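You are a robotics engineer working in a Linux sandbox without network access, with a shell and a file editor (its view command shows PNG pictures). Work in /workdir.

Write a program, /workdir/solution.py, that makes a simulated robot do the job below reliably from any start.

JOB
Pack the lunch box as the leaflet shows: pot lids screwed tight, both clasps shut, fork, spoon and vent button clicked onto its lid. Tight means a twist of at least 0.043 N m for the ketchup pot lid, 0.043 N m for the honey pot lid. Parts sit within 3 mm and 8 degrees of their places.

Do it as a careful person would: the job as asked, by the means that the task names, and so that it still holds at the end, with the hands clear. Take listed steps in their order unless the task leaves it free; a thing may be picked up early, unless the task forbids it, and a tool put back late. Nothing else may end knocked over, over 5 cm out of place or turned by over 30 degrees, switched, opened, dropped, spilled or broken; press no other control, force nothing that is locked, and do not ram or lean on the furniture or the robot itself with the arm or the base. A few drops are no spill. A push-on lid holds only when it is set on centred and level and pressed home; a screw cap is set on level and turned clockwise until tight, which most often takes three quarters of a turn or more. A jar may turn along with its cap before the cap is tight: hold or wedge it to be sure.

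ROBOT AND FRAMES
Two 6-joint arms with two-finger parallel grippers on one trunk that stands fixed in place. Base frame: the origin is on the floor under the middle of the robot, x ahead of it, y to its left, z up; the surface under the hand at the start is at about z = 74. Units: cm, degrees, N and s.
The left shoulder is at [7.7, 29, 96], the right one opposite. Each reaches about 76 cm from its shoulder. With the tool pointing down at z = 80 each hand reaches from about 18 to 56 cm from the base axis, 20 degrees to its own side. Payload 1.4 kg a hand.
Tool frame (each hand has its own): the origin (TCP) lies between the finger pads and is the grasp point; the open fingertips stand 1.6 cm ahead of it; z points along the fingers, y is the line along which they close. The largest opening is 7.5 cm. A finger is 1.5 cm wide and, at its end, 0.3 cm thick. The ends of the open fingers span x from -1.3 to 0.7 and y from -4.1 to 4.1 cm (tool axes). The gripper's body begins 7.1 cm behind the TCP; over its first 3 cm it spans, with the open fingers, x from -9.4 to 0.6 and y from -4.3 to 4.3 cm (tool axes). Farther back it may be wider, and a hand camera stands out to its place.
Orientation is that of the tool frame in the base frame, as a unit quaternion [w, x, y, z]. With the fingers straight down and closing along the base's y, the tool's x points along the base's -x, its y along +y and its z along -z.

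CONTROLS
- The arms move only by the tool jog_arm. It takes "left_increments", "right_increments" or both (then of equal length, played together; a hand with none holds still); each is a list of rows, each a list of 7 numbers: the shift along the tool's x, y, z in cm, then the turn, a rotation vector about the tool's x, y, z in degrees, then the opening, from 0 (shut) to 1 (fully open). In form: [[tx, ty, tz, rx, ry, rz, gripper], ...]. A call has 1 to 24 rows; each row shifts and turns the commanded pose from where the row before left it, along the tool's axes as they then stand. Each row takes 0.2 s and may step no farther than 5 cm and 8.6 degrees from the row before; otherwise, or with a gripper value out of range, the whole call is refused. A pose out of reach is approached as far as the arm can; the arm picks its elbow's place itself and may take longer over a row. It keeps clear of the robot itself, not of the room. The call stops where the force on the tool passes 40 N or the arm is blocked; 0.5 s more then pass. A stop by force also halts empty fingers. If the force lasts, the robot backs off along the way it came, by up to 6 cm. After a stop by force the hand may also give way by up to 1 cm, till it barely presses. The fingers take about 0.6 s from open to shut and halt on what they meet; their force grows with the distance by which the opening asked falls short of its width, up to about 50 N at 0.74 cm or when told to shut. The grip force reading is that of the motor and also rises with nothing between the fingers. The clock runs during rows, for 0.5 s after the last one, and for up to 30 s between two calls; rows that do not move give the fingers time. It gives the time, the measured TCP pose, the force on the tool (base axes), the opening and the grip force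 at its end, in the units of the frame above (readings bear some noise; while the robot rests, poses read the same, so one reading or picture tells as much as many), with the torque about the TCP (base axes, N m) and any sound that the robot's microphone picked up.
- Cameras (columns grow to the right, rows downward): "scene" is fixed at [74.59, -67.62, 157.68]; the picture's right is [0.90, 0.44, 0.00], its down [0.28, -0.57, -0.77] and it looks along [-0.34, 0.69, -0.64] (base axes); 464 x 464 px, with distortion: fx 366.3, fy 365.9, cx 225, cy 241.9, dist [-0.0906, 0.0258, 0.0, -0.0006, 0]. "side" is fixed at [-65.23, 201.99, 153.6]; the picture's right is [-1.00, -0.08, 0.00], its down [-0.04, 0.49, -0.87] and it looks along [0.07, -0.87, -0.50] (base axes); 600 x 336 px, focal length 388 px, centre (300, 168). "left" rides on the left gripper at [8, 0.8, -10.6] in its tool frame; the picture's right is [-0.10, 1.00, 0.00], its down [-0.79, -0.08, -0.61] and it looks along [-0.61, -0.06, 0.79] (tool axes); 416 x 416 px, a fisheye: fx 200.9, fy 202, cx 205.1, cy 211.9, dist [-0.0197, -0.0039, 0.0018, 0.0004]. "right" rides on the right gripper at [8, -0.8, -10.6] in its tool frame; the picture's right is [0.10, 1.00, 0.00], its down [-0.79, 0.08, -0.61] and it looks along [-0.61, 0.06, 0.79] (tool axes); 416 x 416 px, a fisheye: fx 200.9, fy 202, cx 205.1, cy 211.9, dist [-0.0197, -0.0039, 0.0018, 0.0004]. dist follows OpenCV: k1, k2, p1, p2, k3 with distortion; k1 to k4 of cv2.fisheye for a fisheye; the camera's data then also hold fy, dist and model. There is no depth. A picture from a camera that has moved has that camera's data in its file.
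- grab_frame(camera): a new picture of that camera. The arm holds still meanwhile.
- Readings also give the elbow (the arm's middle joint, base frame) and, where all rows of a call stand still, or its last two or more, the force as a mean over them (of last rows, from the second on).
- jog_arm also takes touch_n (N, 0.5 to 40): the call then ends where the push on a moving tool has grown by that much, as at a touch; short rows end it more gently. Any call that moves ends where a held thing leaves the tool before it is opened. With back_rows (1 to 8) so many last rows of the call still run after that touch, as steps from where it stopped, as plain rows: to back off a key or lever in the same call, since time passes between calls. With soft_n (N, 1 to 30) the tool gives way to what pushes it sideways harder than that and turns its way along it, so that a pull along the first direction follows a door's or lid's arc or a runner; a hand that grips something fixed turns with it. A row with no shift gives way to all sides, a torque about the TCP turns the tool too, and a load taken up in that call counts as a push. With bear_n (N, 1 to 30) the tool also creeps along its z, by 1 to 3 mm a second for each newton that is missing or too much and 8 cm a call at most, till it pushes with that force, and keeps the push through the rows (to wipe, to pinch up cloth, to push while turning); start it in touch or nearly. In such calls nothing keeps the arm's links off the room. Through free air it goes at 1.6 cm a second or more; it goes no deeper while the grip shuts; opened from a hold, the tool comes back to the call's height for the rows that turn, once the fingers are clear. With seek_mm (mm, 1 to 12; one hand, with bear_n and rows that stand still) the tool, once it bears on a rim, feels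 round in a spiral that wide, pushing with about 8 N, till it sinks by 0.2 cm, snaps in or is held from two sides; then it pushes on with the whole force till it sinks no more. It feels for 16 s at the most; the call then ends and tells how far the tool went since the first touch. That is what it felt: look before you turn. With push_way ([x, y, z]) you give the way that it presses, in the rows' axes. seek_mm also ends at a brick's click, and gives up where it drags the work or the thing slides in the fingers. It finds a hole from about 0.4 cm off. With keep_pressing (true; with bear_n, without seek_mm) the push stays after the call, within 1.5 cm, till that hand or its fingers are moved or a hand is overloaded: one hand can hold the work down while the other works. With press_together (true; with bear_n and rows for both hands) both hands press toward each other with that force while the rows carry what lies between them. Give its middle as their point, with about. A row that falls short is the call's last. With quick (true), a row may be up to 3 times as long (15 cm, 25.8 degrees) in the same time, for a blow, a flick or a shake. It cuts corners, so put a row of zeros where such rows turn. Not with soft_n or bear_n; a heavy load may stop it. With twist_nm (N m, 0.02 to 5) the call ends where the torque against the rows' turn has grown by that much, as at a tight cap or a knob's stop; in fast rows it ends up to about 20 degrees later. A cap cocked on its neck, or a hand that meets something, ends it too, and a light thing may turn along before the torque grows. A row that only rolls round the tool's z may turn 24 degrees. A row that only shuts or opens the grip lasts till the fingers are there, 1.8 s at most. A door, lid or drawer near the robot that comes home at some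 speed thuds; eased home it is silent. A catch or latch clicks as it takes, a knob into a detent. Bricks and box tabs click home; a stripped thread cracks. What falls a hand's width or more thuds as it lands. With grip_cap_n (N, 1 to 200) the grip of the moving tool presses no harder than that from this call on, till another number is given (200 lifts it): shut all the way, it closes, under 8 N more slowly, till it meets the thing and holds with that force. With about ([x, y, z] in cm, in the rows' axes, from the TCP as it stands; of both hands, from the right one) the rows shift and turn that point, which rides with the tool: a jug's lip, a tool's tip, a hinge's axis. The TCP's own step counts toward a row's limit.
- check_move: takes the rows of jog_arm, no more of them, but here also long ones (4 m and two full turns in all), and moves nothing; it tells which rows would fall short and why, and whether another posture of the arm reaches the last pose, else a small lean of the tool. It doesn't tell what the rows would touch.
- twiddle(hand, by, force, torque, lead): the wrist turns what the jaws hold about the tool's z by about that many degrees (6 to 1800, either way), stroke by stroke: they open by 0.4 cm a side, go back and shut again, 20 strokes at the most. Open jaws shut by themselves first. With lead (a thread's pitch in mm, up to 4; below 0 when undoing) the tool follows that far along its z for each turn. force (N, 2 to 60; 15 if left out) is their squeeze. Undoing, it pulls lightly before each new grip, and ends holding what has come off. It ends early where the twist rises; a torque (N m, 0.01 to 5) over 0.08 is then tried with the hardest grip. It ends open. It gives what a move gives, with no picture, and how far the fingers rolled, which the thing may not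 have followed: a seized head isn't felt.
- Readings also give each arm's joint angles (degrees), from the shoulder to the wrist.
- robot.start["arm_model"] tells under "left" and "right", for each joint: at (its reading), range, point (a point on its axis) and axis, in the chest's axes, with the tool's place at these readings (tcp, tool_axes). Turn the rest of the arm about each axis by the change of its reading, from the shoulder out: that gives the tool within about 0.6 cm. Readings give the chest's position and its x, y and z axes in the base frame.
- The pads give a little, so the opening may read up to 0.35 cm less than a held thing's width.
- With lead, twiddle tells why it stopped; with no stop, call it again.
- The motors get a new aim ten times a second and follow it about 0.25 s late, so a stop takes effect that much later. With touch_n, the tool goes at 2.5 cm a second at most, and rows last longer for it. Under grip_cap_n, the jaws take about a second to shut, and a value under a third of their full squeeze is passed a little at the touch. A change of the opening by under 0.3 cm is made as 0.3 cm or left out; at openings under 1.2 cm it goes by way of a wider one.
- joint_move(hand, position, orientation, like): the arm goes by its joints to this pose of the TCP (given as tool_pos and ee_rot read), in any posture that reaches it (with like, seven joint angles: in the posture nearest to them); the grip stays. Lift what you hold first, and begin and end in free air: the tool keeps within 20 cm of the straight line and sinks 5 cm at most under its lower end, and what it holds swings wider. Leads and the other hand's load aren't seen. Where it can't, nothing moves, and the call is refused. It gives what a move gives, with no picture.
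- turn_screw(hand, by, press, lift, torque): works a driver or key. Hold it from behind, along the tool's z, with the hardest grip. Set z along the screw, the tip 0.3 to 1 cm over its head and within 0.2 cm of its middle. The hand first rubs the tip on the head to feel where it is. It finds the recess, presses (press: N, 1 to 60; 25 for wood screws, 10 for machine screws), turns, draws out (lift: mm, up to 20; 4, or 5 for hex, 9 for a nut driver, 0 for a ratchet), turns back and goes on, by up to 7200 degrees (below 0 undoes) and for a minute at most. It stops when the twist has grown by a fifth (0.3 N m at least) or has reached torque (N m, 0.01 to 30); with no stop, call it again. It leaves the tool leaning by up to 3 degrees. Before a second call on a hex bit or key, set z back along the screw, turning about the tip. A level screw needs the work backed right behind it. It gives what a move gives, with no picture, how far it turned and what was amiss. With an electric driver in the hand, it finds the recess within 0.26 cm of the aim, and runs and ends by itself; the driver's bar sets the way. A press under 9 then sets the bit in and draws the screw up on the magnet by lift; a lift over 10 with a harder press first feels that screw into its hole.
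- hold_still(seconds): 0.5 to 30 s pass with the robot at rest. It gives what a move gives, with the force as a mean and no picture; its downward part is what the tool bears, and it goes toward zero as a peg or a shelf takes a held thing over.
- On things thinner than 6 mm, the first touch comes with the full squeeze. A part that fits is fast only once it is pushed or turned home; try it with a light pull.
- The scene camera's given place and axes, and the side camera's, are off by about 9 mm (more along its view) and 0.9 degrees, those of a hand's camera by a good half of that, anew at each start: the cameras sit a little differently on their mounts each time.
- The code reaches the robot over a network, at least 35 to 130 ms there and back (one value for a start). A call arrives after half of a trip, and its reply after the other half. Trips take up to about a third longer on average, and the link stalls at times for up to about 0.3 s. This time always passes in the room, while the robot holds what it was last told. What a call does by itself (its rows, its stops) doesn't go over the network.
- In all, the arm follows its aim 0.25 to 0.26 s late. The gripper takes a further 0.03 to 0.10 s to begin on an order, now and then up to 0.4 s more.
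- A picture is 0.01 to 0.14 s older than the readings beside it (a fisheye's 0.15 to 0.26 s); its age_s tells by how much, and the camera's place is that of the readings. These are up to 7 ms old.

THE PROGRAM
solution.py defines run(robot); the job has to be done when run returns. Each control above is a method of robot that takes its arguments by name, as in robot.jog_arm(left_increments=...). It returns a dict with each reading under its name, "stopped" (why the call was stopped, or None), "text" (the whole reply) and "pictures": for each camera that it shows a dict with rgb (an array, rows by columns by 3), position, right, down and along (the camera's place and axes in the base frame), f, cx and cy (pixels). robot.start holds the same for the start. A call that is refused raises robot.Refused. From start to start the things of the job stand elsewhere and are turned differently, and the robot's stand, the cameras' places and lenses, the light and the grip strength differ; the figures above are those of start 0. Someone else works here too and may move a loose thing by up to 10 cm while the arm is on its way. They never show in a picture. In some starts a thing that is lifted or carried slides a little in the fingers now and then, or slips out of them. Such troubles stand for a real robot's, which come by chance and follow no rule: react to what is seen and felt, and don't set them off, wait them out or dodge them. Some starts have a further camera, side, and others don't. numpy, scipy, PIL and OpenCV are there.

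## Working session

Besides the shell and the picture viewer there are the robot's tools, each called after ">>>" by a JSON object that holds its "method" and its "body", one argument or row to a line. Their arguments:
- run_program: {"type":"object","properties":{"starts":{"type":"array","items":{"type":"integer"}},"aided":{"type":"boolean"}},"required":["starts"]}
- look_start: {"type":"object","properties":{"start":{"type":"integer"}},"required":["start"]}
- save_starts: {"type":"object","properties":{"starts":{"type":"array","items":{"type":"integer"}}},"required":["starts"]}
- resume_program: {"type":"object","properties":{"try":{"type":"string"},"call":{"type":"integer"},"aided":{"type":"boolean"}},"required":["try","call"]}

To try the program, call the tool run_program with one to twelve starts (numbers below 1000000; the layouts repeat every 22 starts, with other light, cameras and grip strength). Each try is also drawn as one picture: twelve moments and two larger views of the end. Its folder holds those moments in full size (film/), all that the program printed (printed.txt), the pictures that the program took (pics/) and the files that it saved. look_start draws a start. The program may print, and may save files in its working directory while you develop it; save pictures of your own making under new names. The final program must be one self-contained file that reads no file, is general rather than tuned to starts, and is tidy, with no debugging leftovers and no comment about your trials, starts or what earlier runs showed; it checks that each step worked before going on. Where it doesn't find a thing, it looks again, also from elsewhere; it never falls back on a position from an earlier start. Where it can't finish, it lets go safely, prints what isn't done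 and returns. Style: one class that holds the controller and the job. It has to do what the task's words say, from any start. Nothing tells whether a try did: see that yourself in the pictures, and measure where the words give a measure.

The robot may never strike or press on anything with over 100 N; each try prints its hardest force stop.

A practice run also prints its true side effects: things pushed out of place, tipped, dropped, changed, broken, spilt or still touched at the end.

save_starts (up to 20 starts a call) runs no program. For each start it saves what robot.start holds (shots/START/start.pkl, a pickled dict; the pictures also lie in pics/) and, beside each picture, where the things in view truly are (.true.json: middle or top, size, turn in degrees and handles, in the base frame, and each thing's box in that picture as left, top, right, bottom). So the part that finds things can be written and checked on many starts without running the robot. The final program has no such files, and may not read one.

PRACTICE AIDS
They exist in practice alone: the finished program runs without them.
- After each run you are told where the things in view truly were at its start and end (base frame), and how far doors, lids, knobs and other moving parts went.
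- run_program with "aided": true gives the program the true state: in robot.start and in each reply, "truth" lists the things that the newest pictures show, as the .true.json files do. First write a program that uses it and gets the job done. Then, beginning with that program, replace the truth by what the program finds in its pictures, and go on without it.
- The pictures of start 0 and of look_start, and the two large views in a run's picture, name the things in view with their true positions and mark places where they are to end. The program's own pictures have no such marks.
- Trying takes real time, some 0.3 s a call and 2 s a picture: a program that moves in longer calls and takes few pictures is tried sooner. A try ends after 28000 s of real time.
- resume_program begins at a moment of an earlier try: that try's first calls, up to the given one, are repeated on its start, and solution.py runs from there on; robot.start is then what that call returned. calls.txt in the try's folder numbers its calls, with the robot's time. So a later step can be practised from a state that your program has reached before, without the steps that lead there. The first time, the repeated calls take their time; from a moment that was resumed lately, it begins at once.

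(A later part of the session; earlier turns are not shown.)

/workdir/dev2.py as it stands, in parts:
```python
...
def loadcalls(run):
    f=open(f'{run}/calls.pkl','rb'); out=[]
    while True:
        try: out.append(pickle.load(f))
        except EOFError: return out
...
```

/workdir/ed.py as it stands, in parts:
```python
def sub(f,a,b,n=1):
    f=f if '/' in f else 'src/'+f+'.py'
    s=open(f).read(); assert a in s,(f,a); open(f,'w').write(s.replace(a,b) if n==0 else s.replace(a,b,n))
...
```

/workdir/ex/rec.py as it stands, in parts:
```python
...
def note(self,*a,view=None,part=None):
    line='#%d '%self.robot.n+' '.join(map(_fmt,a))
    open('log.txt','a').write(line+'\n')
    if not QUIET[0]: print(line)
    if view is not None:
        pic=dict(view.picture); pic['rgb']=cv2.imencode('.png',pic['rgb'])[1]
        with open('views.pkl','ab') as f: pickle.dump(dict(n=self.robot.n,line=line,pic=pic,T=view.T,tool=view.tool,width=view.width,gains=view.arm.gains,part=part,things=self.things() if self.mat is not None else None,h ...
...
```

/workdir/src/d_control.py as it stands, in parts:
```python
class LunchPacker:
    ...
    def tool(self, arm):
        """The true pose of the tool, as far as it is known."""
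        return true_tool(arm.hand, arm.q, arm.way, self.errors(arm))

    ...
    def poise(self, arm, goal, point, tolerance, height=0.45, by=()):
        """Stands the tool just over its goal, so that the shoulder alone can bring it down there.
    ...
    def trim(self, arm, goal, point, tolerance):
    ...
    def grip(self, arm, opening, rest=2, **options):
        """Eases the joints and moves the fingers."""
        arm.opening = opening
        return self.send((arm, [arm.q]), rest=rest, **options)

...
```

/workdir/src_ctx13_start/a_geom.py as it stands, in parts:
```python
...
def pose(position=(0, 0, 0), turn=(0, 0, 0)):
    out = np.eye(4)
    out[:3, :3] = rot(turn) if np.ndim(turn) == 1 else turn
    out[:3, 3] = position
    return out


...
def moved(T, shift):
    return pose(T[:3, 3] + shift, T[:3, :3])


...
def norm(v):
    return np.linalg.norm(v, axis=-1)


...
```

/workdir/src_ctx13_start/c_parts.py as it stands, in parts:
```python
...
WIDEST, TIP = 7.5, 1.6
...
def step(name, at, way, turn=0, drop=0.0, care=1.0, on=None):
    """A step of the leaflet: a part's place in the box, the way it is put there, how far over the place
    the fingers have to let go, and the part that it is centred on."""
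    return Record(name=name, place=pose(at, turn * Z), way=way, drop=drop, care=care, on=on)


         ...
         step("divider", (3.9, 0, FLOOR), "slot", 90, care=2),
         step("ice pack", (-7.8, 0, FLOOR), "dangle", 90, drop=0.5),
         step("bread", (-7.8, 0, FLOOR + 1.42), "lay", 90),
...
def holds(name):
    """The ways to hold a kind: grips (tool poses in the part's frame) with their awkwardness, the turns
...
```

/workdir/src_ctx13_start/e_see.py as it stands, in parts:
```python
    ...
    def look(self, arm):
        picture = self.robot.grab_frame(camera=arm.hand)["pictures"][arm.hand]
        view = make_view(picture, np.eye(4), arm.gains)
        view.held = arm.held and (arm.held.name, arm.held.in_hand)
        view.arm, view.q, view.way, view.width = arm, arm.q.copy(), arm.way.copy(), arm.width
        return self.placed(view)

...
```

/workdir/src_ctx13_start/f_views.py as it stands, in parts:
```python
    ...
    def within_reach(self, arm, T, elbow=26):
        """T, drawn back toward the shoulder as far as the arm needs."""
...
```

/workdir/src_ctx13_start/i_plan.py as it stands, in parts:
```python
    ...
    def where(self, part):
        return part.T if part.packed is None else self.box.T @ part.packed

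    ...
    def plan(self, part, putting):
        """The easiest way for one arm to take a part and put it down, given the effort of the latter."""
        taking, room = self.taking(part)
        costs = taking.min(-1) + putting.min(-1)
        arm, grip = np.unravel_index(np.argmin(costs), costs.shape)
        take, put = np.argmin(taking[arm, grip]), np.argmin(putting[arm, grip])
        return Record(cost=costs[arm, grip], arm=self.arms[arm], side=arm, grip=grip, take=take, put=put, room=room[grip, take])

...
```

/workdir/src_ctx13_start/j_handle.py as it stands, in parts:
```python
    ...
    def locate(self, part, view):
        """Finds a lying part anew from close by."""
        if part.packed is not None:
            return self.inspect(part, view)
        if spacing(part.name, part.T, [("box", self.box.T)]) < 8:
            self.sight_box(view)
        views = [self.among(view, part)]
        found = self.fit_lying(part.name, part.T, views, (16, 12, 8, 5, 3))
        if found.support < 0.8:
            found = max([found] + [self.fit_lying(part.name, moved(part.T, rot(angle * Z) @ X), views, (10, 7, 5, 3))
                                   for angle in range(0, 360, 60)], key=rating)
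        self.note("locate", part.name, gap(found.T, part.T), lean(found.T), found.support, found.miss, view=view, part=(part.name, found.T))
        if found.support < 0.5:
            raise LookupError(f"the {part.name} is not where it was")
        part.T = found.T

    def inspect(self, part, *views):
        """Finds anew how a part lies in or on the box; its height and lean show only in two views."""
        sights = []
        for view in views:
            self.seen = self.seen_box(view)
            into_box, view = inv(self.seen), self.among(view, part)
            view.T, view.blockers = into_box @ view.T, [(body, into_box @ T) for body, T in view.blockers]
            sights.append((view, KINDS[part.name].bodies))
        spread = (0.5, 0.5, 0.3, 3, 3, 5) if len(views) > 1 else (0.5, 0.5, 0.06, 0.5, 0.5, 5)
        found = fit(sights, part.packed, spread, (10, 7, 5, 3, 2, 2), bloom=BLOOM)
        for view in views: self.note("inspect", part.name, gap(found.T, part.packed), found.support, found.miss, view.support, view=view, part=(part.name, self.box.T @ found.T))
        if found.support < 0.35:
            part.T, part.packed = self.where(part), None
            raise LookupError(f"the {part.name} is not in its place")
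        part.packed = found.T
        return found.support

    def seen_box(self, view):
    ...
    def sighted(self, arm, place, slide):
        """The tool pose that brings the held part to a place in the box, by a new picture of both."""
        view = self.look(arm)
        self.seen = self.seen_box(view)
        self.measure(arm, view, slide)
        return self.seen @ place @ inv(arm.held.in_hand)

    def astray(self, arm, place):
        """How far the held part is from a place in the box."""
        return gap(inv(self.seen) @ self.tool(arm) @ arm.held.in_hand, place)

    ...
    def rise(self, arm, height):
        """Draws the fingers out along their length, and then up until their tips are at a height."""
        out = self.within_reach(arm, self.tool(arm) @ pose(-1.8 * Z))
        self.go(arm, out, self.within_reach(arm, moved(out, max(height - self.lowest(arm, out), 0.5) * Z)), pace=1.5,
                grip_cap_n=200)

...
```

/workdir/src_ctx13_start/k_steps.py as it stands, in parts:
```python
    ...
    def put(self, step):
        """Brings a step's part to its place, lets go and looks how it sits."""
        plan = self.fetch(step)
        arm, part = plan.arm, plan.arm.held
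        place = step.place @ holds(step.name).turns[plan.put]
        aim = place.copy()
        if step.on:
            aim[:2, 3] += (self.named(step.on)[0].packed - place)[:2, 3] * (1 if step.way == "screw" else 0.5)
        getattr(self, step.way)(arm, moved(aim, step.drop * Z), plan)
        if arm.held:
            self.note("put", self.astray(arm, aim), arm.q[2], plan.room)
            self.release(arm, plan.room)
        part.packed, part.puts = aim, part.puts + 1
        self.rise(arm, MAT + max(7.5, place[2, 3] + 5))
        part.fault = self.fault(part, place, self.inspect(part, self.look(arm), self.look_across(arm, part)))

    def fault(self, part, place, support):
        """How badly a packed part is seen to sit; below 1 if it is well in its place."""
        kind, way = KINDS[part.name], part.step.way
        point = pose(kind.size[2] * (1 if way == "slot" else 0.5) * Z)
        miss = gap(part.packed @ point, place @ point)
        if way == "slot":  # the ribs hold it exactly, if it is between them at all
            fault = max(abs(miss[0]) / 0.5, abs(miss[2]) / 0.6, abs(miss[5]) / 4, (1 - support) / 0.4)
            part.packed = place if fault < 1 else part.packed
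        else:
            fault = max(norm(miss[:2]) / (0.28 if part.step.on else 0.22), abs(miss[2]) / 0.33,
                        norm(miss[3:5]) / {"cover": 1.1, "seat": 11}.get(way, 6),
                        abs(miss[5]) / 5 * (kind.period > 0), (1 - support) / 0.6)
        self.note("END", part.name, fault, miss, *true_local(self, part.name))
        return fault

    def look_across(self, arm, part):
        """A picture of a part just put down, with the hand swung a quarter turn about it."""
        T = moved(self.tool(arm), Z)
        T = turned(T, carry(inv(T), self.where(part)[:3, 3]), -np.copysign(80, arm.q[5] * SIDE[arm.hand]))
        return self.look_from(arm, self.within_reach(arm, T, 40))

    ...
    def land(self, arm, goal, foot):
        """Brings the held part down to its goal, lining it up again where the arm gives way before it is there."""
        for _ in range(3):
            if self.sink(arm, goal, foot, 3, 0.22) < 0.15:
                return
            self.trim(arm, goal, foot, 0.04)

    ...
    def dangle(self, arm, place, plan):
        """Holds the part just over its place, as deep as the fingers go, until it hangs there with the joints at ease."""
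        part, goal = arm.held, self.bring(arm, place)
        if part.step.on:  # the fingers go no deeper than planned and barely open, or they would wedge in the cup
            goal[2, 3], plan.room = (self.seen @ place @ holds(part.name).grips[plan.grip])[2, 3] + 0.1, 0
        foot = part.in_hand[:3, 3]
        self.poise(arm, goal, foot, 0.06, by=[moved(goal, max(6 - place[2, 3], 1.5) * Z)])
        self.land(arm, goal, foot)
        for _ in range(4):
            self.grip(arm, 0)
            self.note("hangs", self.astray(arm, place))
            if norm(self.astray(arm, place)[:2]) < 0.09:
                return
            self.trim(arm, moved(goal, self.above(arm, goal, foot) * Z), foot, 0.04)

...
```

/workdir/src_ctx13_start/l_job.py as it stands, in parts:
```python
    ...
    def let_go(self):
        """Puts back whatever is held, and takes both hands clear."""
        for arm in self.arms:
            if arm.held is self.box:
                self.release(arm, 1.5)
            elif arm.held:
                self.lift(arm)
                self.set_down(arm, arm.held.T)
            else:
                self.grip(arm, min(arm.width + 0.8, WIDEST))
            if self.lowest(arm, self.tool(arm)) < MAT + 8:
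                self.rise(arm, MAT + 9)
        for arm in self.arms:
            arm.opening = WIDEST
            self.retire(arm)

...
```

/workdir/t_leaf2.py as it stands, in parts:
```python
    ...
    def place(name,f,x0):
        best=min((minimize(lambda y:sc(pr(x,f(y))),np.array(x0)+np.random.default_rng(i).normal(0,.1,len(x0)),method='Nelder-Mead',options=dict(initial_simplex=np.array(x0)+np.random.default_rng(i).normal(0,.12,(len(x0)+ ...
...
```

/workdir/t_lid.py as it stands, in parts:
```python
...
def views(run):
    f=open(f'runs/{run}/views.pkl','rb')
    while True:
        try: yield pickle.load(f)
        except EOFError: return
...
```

```bash
cd /workdir; python3 - <<'E'
from dev2 import *
import glob,re
o=[]
for d in sorted(glob.glob('runs/05[02]_*')):
    C=loadcalls(d)
    marks=[(int(m[1]),m[2]) for m in (re.match(r'#(\d+) PLAN (\S+)',l) for l in open(d+'/log.txt')) if m]
    for h in('left','right'):
        last=1
        for i,(n,k,r) in enumerate(C):
            if n!='jog_arm' or h+'_increments' not in k: continue
            op=k[h+'_increments'][-1][6]
            if last==0 and op>0: o.append((7.5*op-r[h+'_width'],d[5:],i,([m[1] for m in marks if m[0]<i] or [''])[-1],round(7.5*op,2),len(k[h+'_increments'])))
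            last=op
a=np.array([x[0] for x in o]); print(len(a),np.percentile(a,[0,1,5,50,95,99,100]))
for x in sorted(o)[::-1][:14]: print(x)
E
```

```text
519 [-0.07 -0.06 -0.05 -0.    0.05  0.06  0.08]
(0.07714291572570708, '052_start7', 268, 'ice', 4.72, 3)
(0.07000000000000028, '050_start19', 537, 'cheese', 3.6, 3)
(0.06000008583069594, '052_start3', 274, 'bread', 4.56, 3)
(0.06000000000000005, '050_start19', 875, 'fork', 2.45, 3)
(0.06000000000000005, '050_start19', 100, 'fork', 2.45, 3)
(0.06000000000000005, '050_start19', 82, 'spoon', 2.45, 3)
(0.05999999999999961, '052_start3', 591, 'ketchup', 5.55, 3)
(0.05999999999999961, '052_start1', 251, 'cheese', 4.6, 3)
(0.05999999999999961, '052_start0', 612, 'ketchup', 5.55, 3)
(0.05999999999999961, '050_start17', 592, 'ketchup', 4.9, 3)
(0.058214311599727786, '052_start8', 374, 'pink', 5.98, 3)
(0.05359615303370191, '050_start19', 821, 'vent', 3.13, 3)
(0.05000008583068549, '052_start0', 328, 'bread', 4.56, 3)
(0.050000085830683716, '052_start6', 273, 'bread', 4.56, 3)
```

```bash
cd /workdir; python3 - <<'E'
from ed import *
J,K,L,C='src/j_handle.py','src/k_steps.py','src/l_job.py','src/c_parts.py'
sub(J,'''        """Finds anew how a part lies in or on the box; its height and lean show only in two views."""''',
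'''        """Finds anew how a part lies in or on the box, if it shows clearly; its height and lean show only in two views."""''')
sub(J,'''        if found.support < 0.35:
            part.T, part.packed = self.where(part), None
            raise LookupError(f"the {part.name} is not in its place")
        part.packed = found.T
        return found.support
''','''        if found.support > 0.35:
            part.packed = found.T
        return found.support

    def confirm(self, part, *views):
        """Inspects a part that has to be in its place by now."""
        support = self.inspect(part, *views)
        if support <= 0.35:
            part.T, part.packed = self.where(part), None
            raise LookupError(f"the {part.name} is not in its place")
        return support
''')
sub(J,'return self.inspect(part, view)','return self.confirm(part, view)')
sub(K,'self.inspect(part, self.look(arm), self.look_across(arm, part)))','self.confirm(part, self.look(arm), self.look_across(arm, part)))')
sub(J,'''        out = self.within_reach(arm, self.tool(arm) @ pose(-1.8 * Z))
''','''        if arm.opening > arm.width + 0.12:  # their backs bear on something, which would come along
            self.grip(arm, arm.width - 0.2)
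        out = self.within_reach(arm, self.tool(arm) @ pose(-1.8 * Z))
''')
sub(L,'''            else:
                self.grip(arm, min(arm.width + 0.8, WIDEST))
''','''            elif not arm.opening:
                self.grip(arm, min(arm.width + 0.6, WIDEST))
''')
sub(K,'''        if part.step.on:  # the fingers go no deeper than planned and barely open, or they would wedge in the cup
            goal[2, 3], plan.room = (self.seen @ place @ holds(part.name).grips[plan.grip])[2, 3] + 0.1, 0
        foot = part.in_hand[:3, 3]
        self.poise(arm, goal, foot, 0.06, by=[moved(goal, max(6 - place[2, 3], 1.5) * Z)])
        self.land(arm, goal, foot)
        for _ in range(4):
            self.grip(arm, 0)
            self.note("hangs", self.astray(arm, place))
            if norm(self.astray(arm, place)[:2]) < 0.09:
                return
''','''        depth, plan.room = (place @ holds(part.name).grips[plan.grip])[2, 3] + 0.1, 0
        goal[2, 3] = self.seen[2, 3] + depth
        self.poise(arm, goal, part.in_hand[:3, 3], 0.1, by=[moved(goal, max(6 - place[2, 3], 1.5) * Z)])
        goal, foot = self.sighted(arm, place, 0.05), part.in_hand[:3, 3]
        self.note("anew", self.astray(arm, place))
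        goal[2, 3] = self.seen[2, 3] + depth
        self.trim(arm, goal, foot, 0.05)
        self.land(arm, goal, foot)
        for _ in range(4):
            self.grip(arm, 0)
            self.note("hangs", self.astray(arm, place))
            if norm(self.astray(arm, place)[:2]) < 0.08:
                return
''')
sub(K,'''        """Holds the part just over its place, as deep as the fingers go, until it hangs there with the joints at ease."""''',
'''        """Holds the part just over its place, as deep as the fingers go, until it hangs there with the joints at ease."""''')
sub(K,'''            fault = max(norm(miss[:2]) / (0.28 if part.step.on else 0.22), abs(miss[2]) / 0.33,
''','''            fault = max(norm(miss[:2]) / (0.27 if part.step.on else 0.22),
                        abs(miss[2] - 0.04) / {"cover": 0.17, "click": 0.19}.get(way, 0.38),
''')
sub(C,'"dangle", 90, drop=0.5)','"dangle", 90, drop=0.6)')
E
grep -n "def dangle" -A 24 src/k_steps.py | head -30; cat src/g_survey.py src/h_find.py
```

```text
151:    def dangle(self, arm, place, plan):
152-        """Holds the part just over its place, as deep as the fingers go, until it hangs there with the joints at ease."""
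153-        part, goal = arm.held, self.bring(arm, place)
154-        depth, plan.room = (place @ holds(part.name).grips[plan.grip])[2, 3] + 0.1, 0
155-        goal[2, 3] = self.seen[2, 3] + depth
156-        self.poise(arm, goal, part.in_hand[:3, 3], 0.1, by=[moved(goal, max(6 - place[2, 3], 1.5) * Z)])
157-        goal, foot = self.sighted(arm, place, 0.05), part.in_hand[:3, 3]
158-        self.note("anew", self.astray(arm, place))
159-        goal[2, 3] = self.seen[2, 3] + depth
160-        self.trim(arm, goal, foot, 0.05)
161-        self.land(arm, goal, foot)
162-        for _ in range(4):
163-            self.grip(arm, 0)
164-            self.note("hangs", self.astray(arm, place))
165-            if norm(self.astray(arm, place)[:2]) < 0.08:
166-                return
167-            self.trim(arm, moved(goal, self.above(arm, goal, foot) * Z), foot, 0.04)
168-
169-    def slot(self, arm, place, plan):
170-        """A divider is as long as the box is wide, so it passes the rim askew and is turned square over the ribs."""
171-        goal = self.bring(arm, place)
172-        for shift in DITHER:
173-            foot = arm.held.in_hand[:3, 3]
174-            self.poise(arm, moved(goal, RIB_TOP * Z), foot, 0.12, 1.6)
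175-            askew = self.askew(arm, moved(goal, (RIB_TOP + 0.42) * Z), 22)
    # ------------------------------------------------------------ the first survey

    def balance(self, arm, views):
        """Takes the camera's colour cast out of its pictures, and finds its mount."""
        mean = np.mean([view.picture["rgb"][view.valid].mean(0) for view in views], 0)
        arm.gains = np.array([0.98, 1.0, 0.885]) * mean[1] / mean
        for view in views:
            view.gains = np.float32(arm.gains)
        self.fit_mount(arm, views)
        for view in views:
            self.placed(view)

    def spot_box(self, views):
        """The box's rough pose, up to a half turn; None if it does not show."""
        teal = mapper(views, MAT + 3)(lambda view: tint(view, "teal")) > 0.5
        patch = largest_patch(cv2.morphologyEx(np.uint8(teal), cv2.MORPH_OPEN, np.ones((9, 9))))
        return pose((*patch[0], MAT), patch[1] * Z) if patch and patch[2] > 18 and patch[3] > 10 else None

    def loosen_box(self, shift=3.0, turn=6.0):
        """Forgets exactly where the box stands."""
        self.doubt[-6:] = self.doubt[:, -6:] = 0
        self.doubt[-6:, -6:] = np.diag([shift, shift, 0.02, 0.05, 0.05, turn]) ** 2

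    def sight_box(self, view):
        """Fits the box in a view and learns from it; gives its pose as seen from there, or None."""
        spread = self.box_doubt(self.placed(view))[1]
        view.blockers += [(body, self.where(lid)) for lid in self.named("box lid") for body in [LID_PLATE]
                          if lid.packed is not None and not self.lid_on]
        sights, start = [(view, self.box_bodies() + self.lid_on)], self.box.T
        unsure = np.sqrt(np.diag(spread)[:2])
        if norm(unsure) > 1.5:
            shares = np.linspace(-1, 1, 3 if unsure.max() < 7 else 7)
            trials = [fit(sights, moved(start, (i * unsure[0], j * unsure[1], 0)), spread, (24, 16, 10, 6, 3), start)
                      for i in shares for j in shares]
            start = max(trials, key=lambda found: found.support * found.count).T
        reaches = (16, 12, 8, 6, 4, 3, 2, 2) if norm(unsure) > 0.5 else (5, 3, 2, 2)
        found = fit(sights, start, spread, reaches, self.box.T)
        view.support = found.support, found.count
        far = norm(unsure) > 1.5 or norm(gap(found.T, self.box.T)[:2]) > 1
        if found.support < (0.6 if far else 0.44) or found.count < 40:
            hidden = norm(unsure) < 0.5 and found.length <= 140
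            return self.box.T if hidden else None
        from_tool = inv(view.tool) @ found.T
        self.learn(view, found)
        return self.placed(view).tool @ from_tool

    def box_bodies(self):
        return [BOX_SHELL] + BOX_LUGS + clasp(1, self.clasps[1]) + clasp(-1, self.clasps[-1])

    def calibrate(self, views):
        """Learns the arms' errors from views of the box, the nearest first."""
        views = sorted(views, key=lambda view: norm(view.T[:3, 3] - self.box.T[:3, 3]))
        self.state = np.r_[ERRORS_MEAN.ravel(), ERRORS_MEAN.ravel()]
        for shift in (4.0, 1.0):
            self.doubt = np.diag(np.r_[ERRORS_SPREAD.ravel(), ERRORS_SPREAD.ravel(), np.ones(6)] ** 2)
            self.loosen_box(shift)
            missed = [view for view in views if self.sight_box(view) is None]
            missed = [view for view in missed if self.sight_box(view) is None]
        for view in views:
            self.placed(view)
        return len(missed) < len(views) / 3

    def box_moved(self, views):
        """Whether some view shows the box elsewhere than the others; the more surveys it takes, the more leniently."""
        fits = [fit([(self.placed(view), self.box_bodies())], self.box.T, self.box_doubt(view)[1], (5, 3, 2, 2)) for view in views]
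        self.note("agree", *["%d/%d" % (found.support * 100, found.length) for found in fits])
        return any(found.length > 60 and found.support < 0.6 - 0.13 * self.surveys for found in fits)

    def overview(self, arm):
        """Pictures of the table from high over the arm's side of it."""
        side, views = SIDE[arm.hand], []
        for x, y, turn, pitch in ((34, 40, -10, 0), (51, 43, -15, 14), (54, 28, 0, 18), (47, 10, 0, 14), (35, 10, 10, 0)):
            place = (x, y * side, 97)
            self.glide(arm, self.within_reach(arm, pose(place, self.over(arm, place, turn * side, pitch)), 45))
            views.append(self.look(arm))
        return views

    def circle_box(self, arm):
        """Pictures of the box from postures as different as may be."""
        views = []
        for distance, turn, pitch in ((25, -45, 20), (21, 10, 24), (28, 60, 8), (23, -5, 2)):
            T = self.vantage(arm, self.box.T[:3, 3] + 3 * Z, distance, turn * SIDE[arm.hand], pitch)
            self.glide(arm, self.within_reach(arm, moved(T, max(86 - T[2, 3], 0) * Z), 45))
            views.append(self.look(arm))
        return views

    def sweep_mat(self, arm):
        """Pictures of the arm's half of the mat from nearer by, from other places each time."""
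        views, side = [], SIDE[arm.hand]
        shift = (0, 5, -5)[self.sweeps // 2 % 3]
        self.sweeps += 1
        for along, ahead in ((37, 9), (21, 9), (5, 9), (5, -9), (21, -9), (37, -9)):
            point = self.mat[:3, 3] + rot((heading(self.mat) - 90) * Z) @ (ahead, side * (along + shift), 1)
            T = self.vantage(arm, point, 22, 4 * shift * side, 4 + 0.7 * max(point[0] - 38, 0))
            T = moved(T, (max(ROBOT_FRONT + 6 - T[0, 3], 0), 0, max(87 - T[2, 3], 0)))
            self.glide(arm, self.within_reach(arm, T, 45))
            views.append(self.look(arm))
        self.glide(arm, self.home(arm))
        return views

    def survey(self):
        """Calibrates both arms and finds the mat, the box and the parts."""
        self.send(*[self.route(arm, [self.home(arm)], 4.5) for arm in self.arms])
        wide, near, spots = [], [], []
        self.surveys += 1
        for arm in self.arms[::-1]:
            views = self.overview(arm)
            self.balance(arm, views)
            wide += views
            self.box.T = self.spot_box(views)
            if self.box.T is None:
                raise LookupError("the box is not to be seen")
            spots.append(self.box.T[:3, 3])
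            near += self.circle_box(arm)
            self.glide(arm, self.home(arm))
        self.box.T = pose(np.mean(spots, 0), self.box.T[:3, :3])
        if not self.calibrate(wide + near) or self.box_moved(wide + near):
            raise LookupError("the pictures of the box do not agree")
        self.find_mat(wide + near)
        if self.ring_end(wide + near) < 0:
            self.box.T = self.box.T @ pose(turn=180 * Z)
        near = self.sweep_mat(self.arms[0]) + self.sweep_mat(self.arms[1])
        if self.box_moved(near):
            raise LookupError("the box has been moved")
        parts = [thing(step.name, None) for step in STEPS]
        missing = self.search(parts, wide + near)
        if missing:
            raise LookupError("not to be seen: " + ", ".join(part.name for part in missing))
        first, second = (part.T for part in parts if part.name == "divider")
        self.parts = parts + [thing("rack", pose((*(first + second)[:2, 3] / 2, MAT), heading(first) * Z))]

    def look_again(self):
        """Finds the box and the loose parts anew, after something has moved."""
        views = []
        for arm in self.arms:
            views += self.overview(arm) + self.sweep_mat(arm)
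        nearest = sorted(views, key=lambda view: norm(view.T[:3, 3] - self.box.T[:3, 3]))[:4]
        spot = self.spot_box(views) if self.sight_box(nearest[0]) is None else None
        if spot is not None:
            self.box.T = pose(spot[:3, 3], (heading(self.box.T) + wrapped(heading(spot) - heading(self.box.T), 180)) * Z)
            self.loosen_box()
        for view in nearest:
            self.seen_box(view)
        for part in self.search([part for part in self.loose() if part.name != "rack"], views):
            self.note("missing", part.name, part.T[:3, 3])
            local = inv(self.box.T) @ part.T
            if part.step and beside("box", local[:3, 3]) < 0:
                part.packed = pose((*local[:2, 3], part.step.place[2, 3]), heading(local) * Z)

    def named(self, name):
        return [part for part in self.parts if part.name == name]

    def loose(self):
        return [part for part in self.parts if part.packed is None]
    # ------------------------------------------------------------ finding the parts

    def find_mat(self, views):
        def beige(view):
            red, green, blue = channels(view)
            warmth = (red - blue) / (green + 1)
            return np.where((np.abs(warmth - 0.08) < 0.24) & (red > 0.85 * green), ramp(warmth, 0.0, 0.15), 0.5)
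        self.mat = next(candidates("mat", mapper(views, MAT)(beige), np.arange(78, 102, 0.5)), None)
        if self.mat is None:
            raise LookupError("the mat is not to be seen")

    def off_mat(self, points):
        return beside("mat", carry(inv(self.mat), points))

    def ring_end(self, views):
        """Above zero if the rings lie toward the box's x, below zero if they lie the other way."""
        angles = np.radians(np.arange(0, 360, 10))
        circle = np.c_[np.cos(angles), np.sin(angles), 0 * angles]
        total = 0.0
        for view in views:
            eye = view.T[:3, 3]
            walls = [(body, self.box.T) for body in BOX_WALLS] + view.blockers
            for end in (1, -1):
                rings = carry(self.box.T, [np.concatenate([circle * radius + (7.8 * end, side, 0.6) for side in (3.6, -3.6)])
                                           for radius in np.arange(1.7, 2.9, 0.1)])
                pixels = project(view, rings)
                free = np.min([entry(body, T, eye, unit(rings[6] - eye)) for body, T in walls], 0) > norm(rings[6] - eye)
                shade = np.log(sample(channels(view)[1], pixels) + 5)
                ridge = np.minimum(np.abs(np.diff(shade, 2, 0)).sum(0), 0.6)[free & in_picture(view, pixels[6])]
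                total += end * ridge.mean() if len(ridge) > 20 else 0
        return total

    def rests(self, name, T):
        """The poses in which a part may lie at T, flat or leaning on the mat's edge, and how unsure each is."""
        level = pose((*T[:2, 3], 0), heading(T) * Z)
        if name == "divider":
            return [(moved(level, (MAT + 0.5) * Z), np.array([1, 1, 0.15, 0.5, 0.5, 8]))]
        points, planes = carry(level, sole(name)), []
        outside = self.off_mat(points)
        rows = np.c_[np.ones(len(points)), (points - level[:3, 3])[:, :2]]
        for edge in (0, 0.8, -0.8):
            ground = np.where(outside < edge, MAT, TABLE)
            plane = ground[0] * X if np.ptp(ground) == 0 else linprog(X, -rows, -ground, bounds=(None, None)).x
            if all(norm((plane - other) * (1, 8, 8)) > 0.5 for other in planes):
                planes.append(plane)
        return [(pose((*T[:2, 3], z), rot(np.degrees([dy, -dx, 0])) @ level[:3, :3]),
                 np.array([1, 1, 0.2, 5, 5, 8] if np.hypot(dx, dy) > 0.01 else [1, 1, 0.1, 0.5, 0.5, 8]))
                for z, dx, dy in planes if np.hypot(dx, dy) < 0.7] or [(moved(level, MAT * Z), np.array([1, 1, 0.4, 5, 5, 8]))]

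    def fit_lying(self, name, T, views, reaches):
        """Fits a part that lies near T, in whichever way of resting suits the pictures best."""
        sights = [(view, KINDS[name].bodies) for view in views]
        prior, spread = self.rests(name, T)[0]
        T = fit(sights, T, spread + (0, 0, 0.1, 0, 0, 0), reaches, prior).T
        found = max((fit(sights, prior, spread, (5, 3, 2, 2), bloom=BLOOM) for prior, spread in self.rests(name, T)), key=rating)
        found.T[2, 3] += max(TABLE - carry(found.T, sole(name))[:, 2].min(), 0)
        return found

    def showing(self, views, point, count):
        """The nearest views in which nothing known hides the point."""
        def shows(view):
            way = point - view.T[:3, 3]
            return in_picture(view, project(view, point[None]))[0] and all(
                entry(body, T, view.T[:3, 3], unit(way)[None])[0] > norm(way) for body, T in view.blockers)
        return sorted(filter(shows, views), key=lambda view: norm(point - view.T[:3, 3]))[:count]

    def examine(self, name, T, views):
        """Fits a kind near T in several views, and rates how much it looks the part."""
        bodies = KINDS[name].bodies
        views = self.showing(views, carry(T, KINDS[name].size[2] * 0.7 * Z), 6)
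        if len(views) < 2:
            return thing(name, T)
        T = self.fit_lying(name, T, views, (10, 7, 5, 3)).T
        ratings = [rating(fit([(view, bodies)], T, (0.12, 0.12, 0.05, 0.5, 0.5, 0.5), (3, 2))) for view in views]
        afloat = max(min(abs(T[2, 3] - prior[2, 3]) for prior, _ in self.rests(name, T)) - 0.2, 0)
        return thing(name, T, np.mean(ratings) / (1 + (afloat / 0.7) ** 2))

    def sightings(self, names, views, known):
        """All that may be a part of one of these names, apart from the known things."""
        level, found = None, []
        for name in sorted(set(names), key=lambda name: KINDS[name].size[2]):
            kind = KINDS[name]
            if level != round(0.7 * kind.size[2]):
                level = round(0.7 * kind.size[2])
                average = mapper(views, MAT + level)
            votes = average(lambda view: tint(view, kind.colour))
            others = [other for other in known if (name, other.name) != ("divider", "rack")]
            places = [T for T in candidates(name, votes, range(0, 180 if kind.period else 1, 5))
                      if self.off_mat(T[:3, 3]) < 16 and not any(overlaps(other, name, T) for other in others)]
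            found += [self.examine(name, self.rests(name, T)[0][0] @ pose(turn=turn * Z), views)
                      for T in places[:12 if kind.colour in ("yellow", "cream", "amber") else 3 + 2 * names.count(name)]
                      for turn in ((0, 180) if kind.period == 360 else (0,))]
        return found

    def search(self, parts, views):
        """Finds the parts outside the box, for choice where they were or near there; gives the missing ones."""
        for view in views:
            self.placed(view).blockers.append((BOX_SHELL, self.box.T))
        known, wanted, found = [self.box] + self.named("rack"), [], []
        for part in parts:
            if part.T is not None:
                found.append(self.examine(part.name, part.T, views))
                if found[-1].rating > 0.6 and norm(gap(found[-1].T, part.T)[:2]) < 2:
                    part.T = found.pop().T
                    known.append(part)
                    continue
            wanted.append(part)
        spots = []
        for seen in sorted(found + self.sightings([part.name for part in wanted], views, known), key=lambda seen: -seen.rating):
            spot = next((spot for spot in spots if overlaps(next(iter(spot.values())), seen.name, seen.T)), None)
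            if spot is None:
                spots.append({seen.name: seen})
            else:
                spot.setdefault(seen.name, seen)

        def likelihood(part, spot):
            seen = spot.get(part.name)
            if seen is None or part.T is None:
                return seen.rating if seen else 0
            return seen.rating * (0.8 - 0.3 * ramp(norm(gap(seen.T, part.T)[:2]), 12, 25))
        ratings = np.reshape([likelihood(part, spot) for part in wanted for spot in spots], (len(wanted), len(spots)))
        ratings[ratings < 0.27] = 0
        matches = {i: k for i, k in zip(*linear_sum_assignment(-ratings)) if ratings[i, k]}
        for i, k in matches.items():
            self.note("found", wanted[i].name, spots[k][wanted[i].name].T[:3, 3], spots[k][wanted[i].name].rating)
            wanted[i].T, wanted[i].refused = spots[k][wanted[i].name].T, []
        return [part for i, part in enumerate(wanted) if i not in matches]
```

```bash
cd /workdir; python3 - <<'E'
from ed import *
K='src/k_steps.py'
sub(K,'''        depth, plan.room = (place @ holds(part.name).grips[plan.grip])[2, 3] + 0.1, 0
        goal[2, 3] = self.seen[2, 3] + depth
''','''        deepest, plan.room = moved(place @ holds(part.name).grips[plan.grip], 0.1 * Z), 0
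        goal[2, 3] = (self.seen @ deepest)[2, 3]
''')
sub(K,'''        goal[2, 3] = self.seen[2, 3] + depth
''','''        goal[2, 3] = (self.seen @ deepest)[2, 3]
''')
E
./build.py ex/all.py; python3 -c "import solution"
```

```text
2300 lines
```

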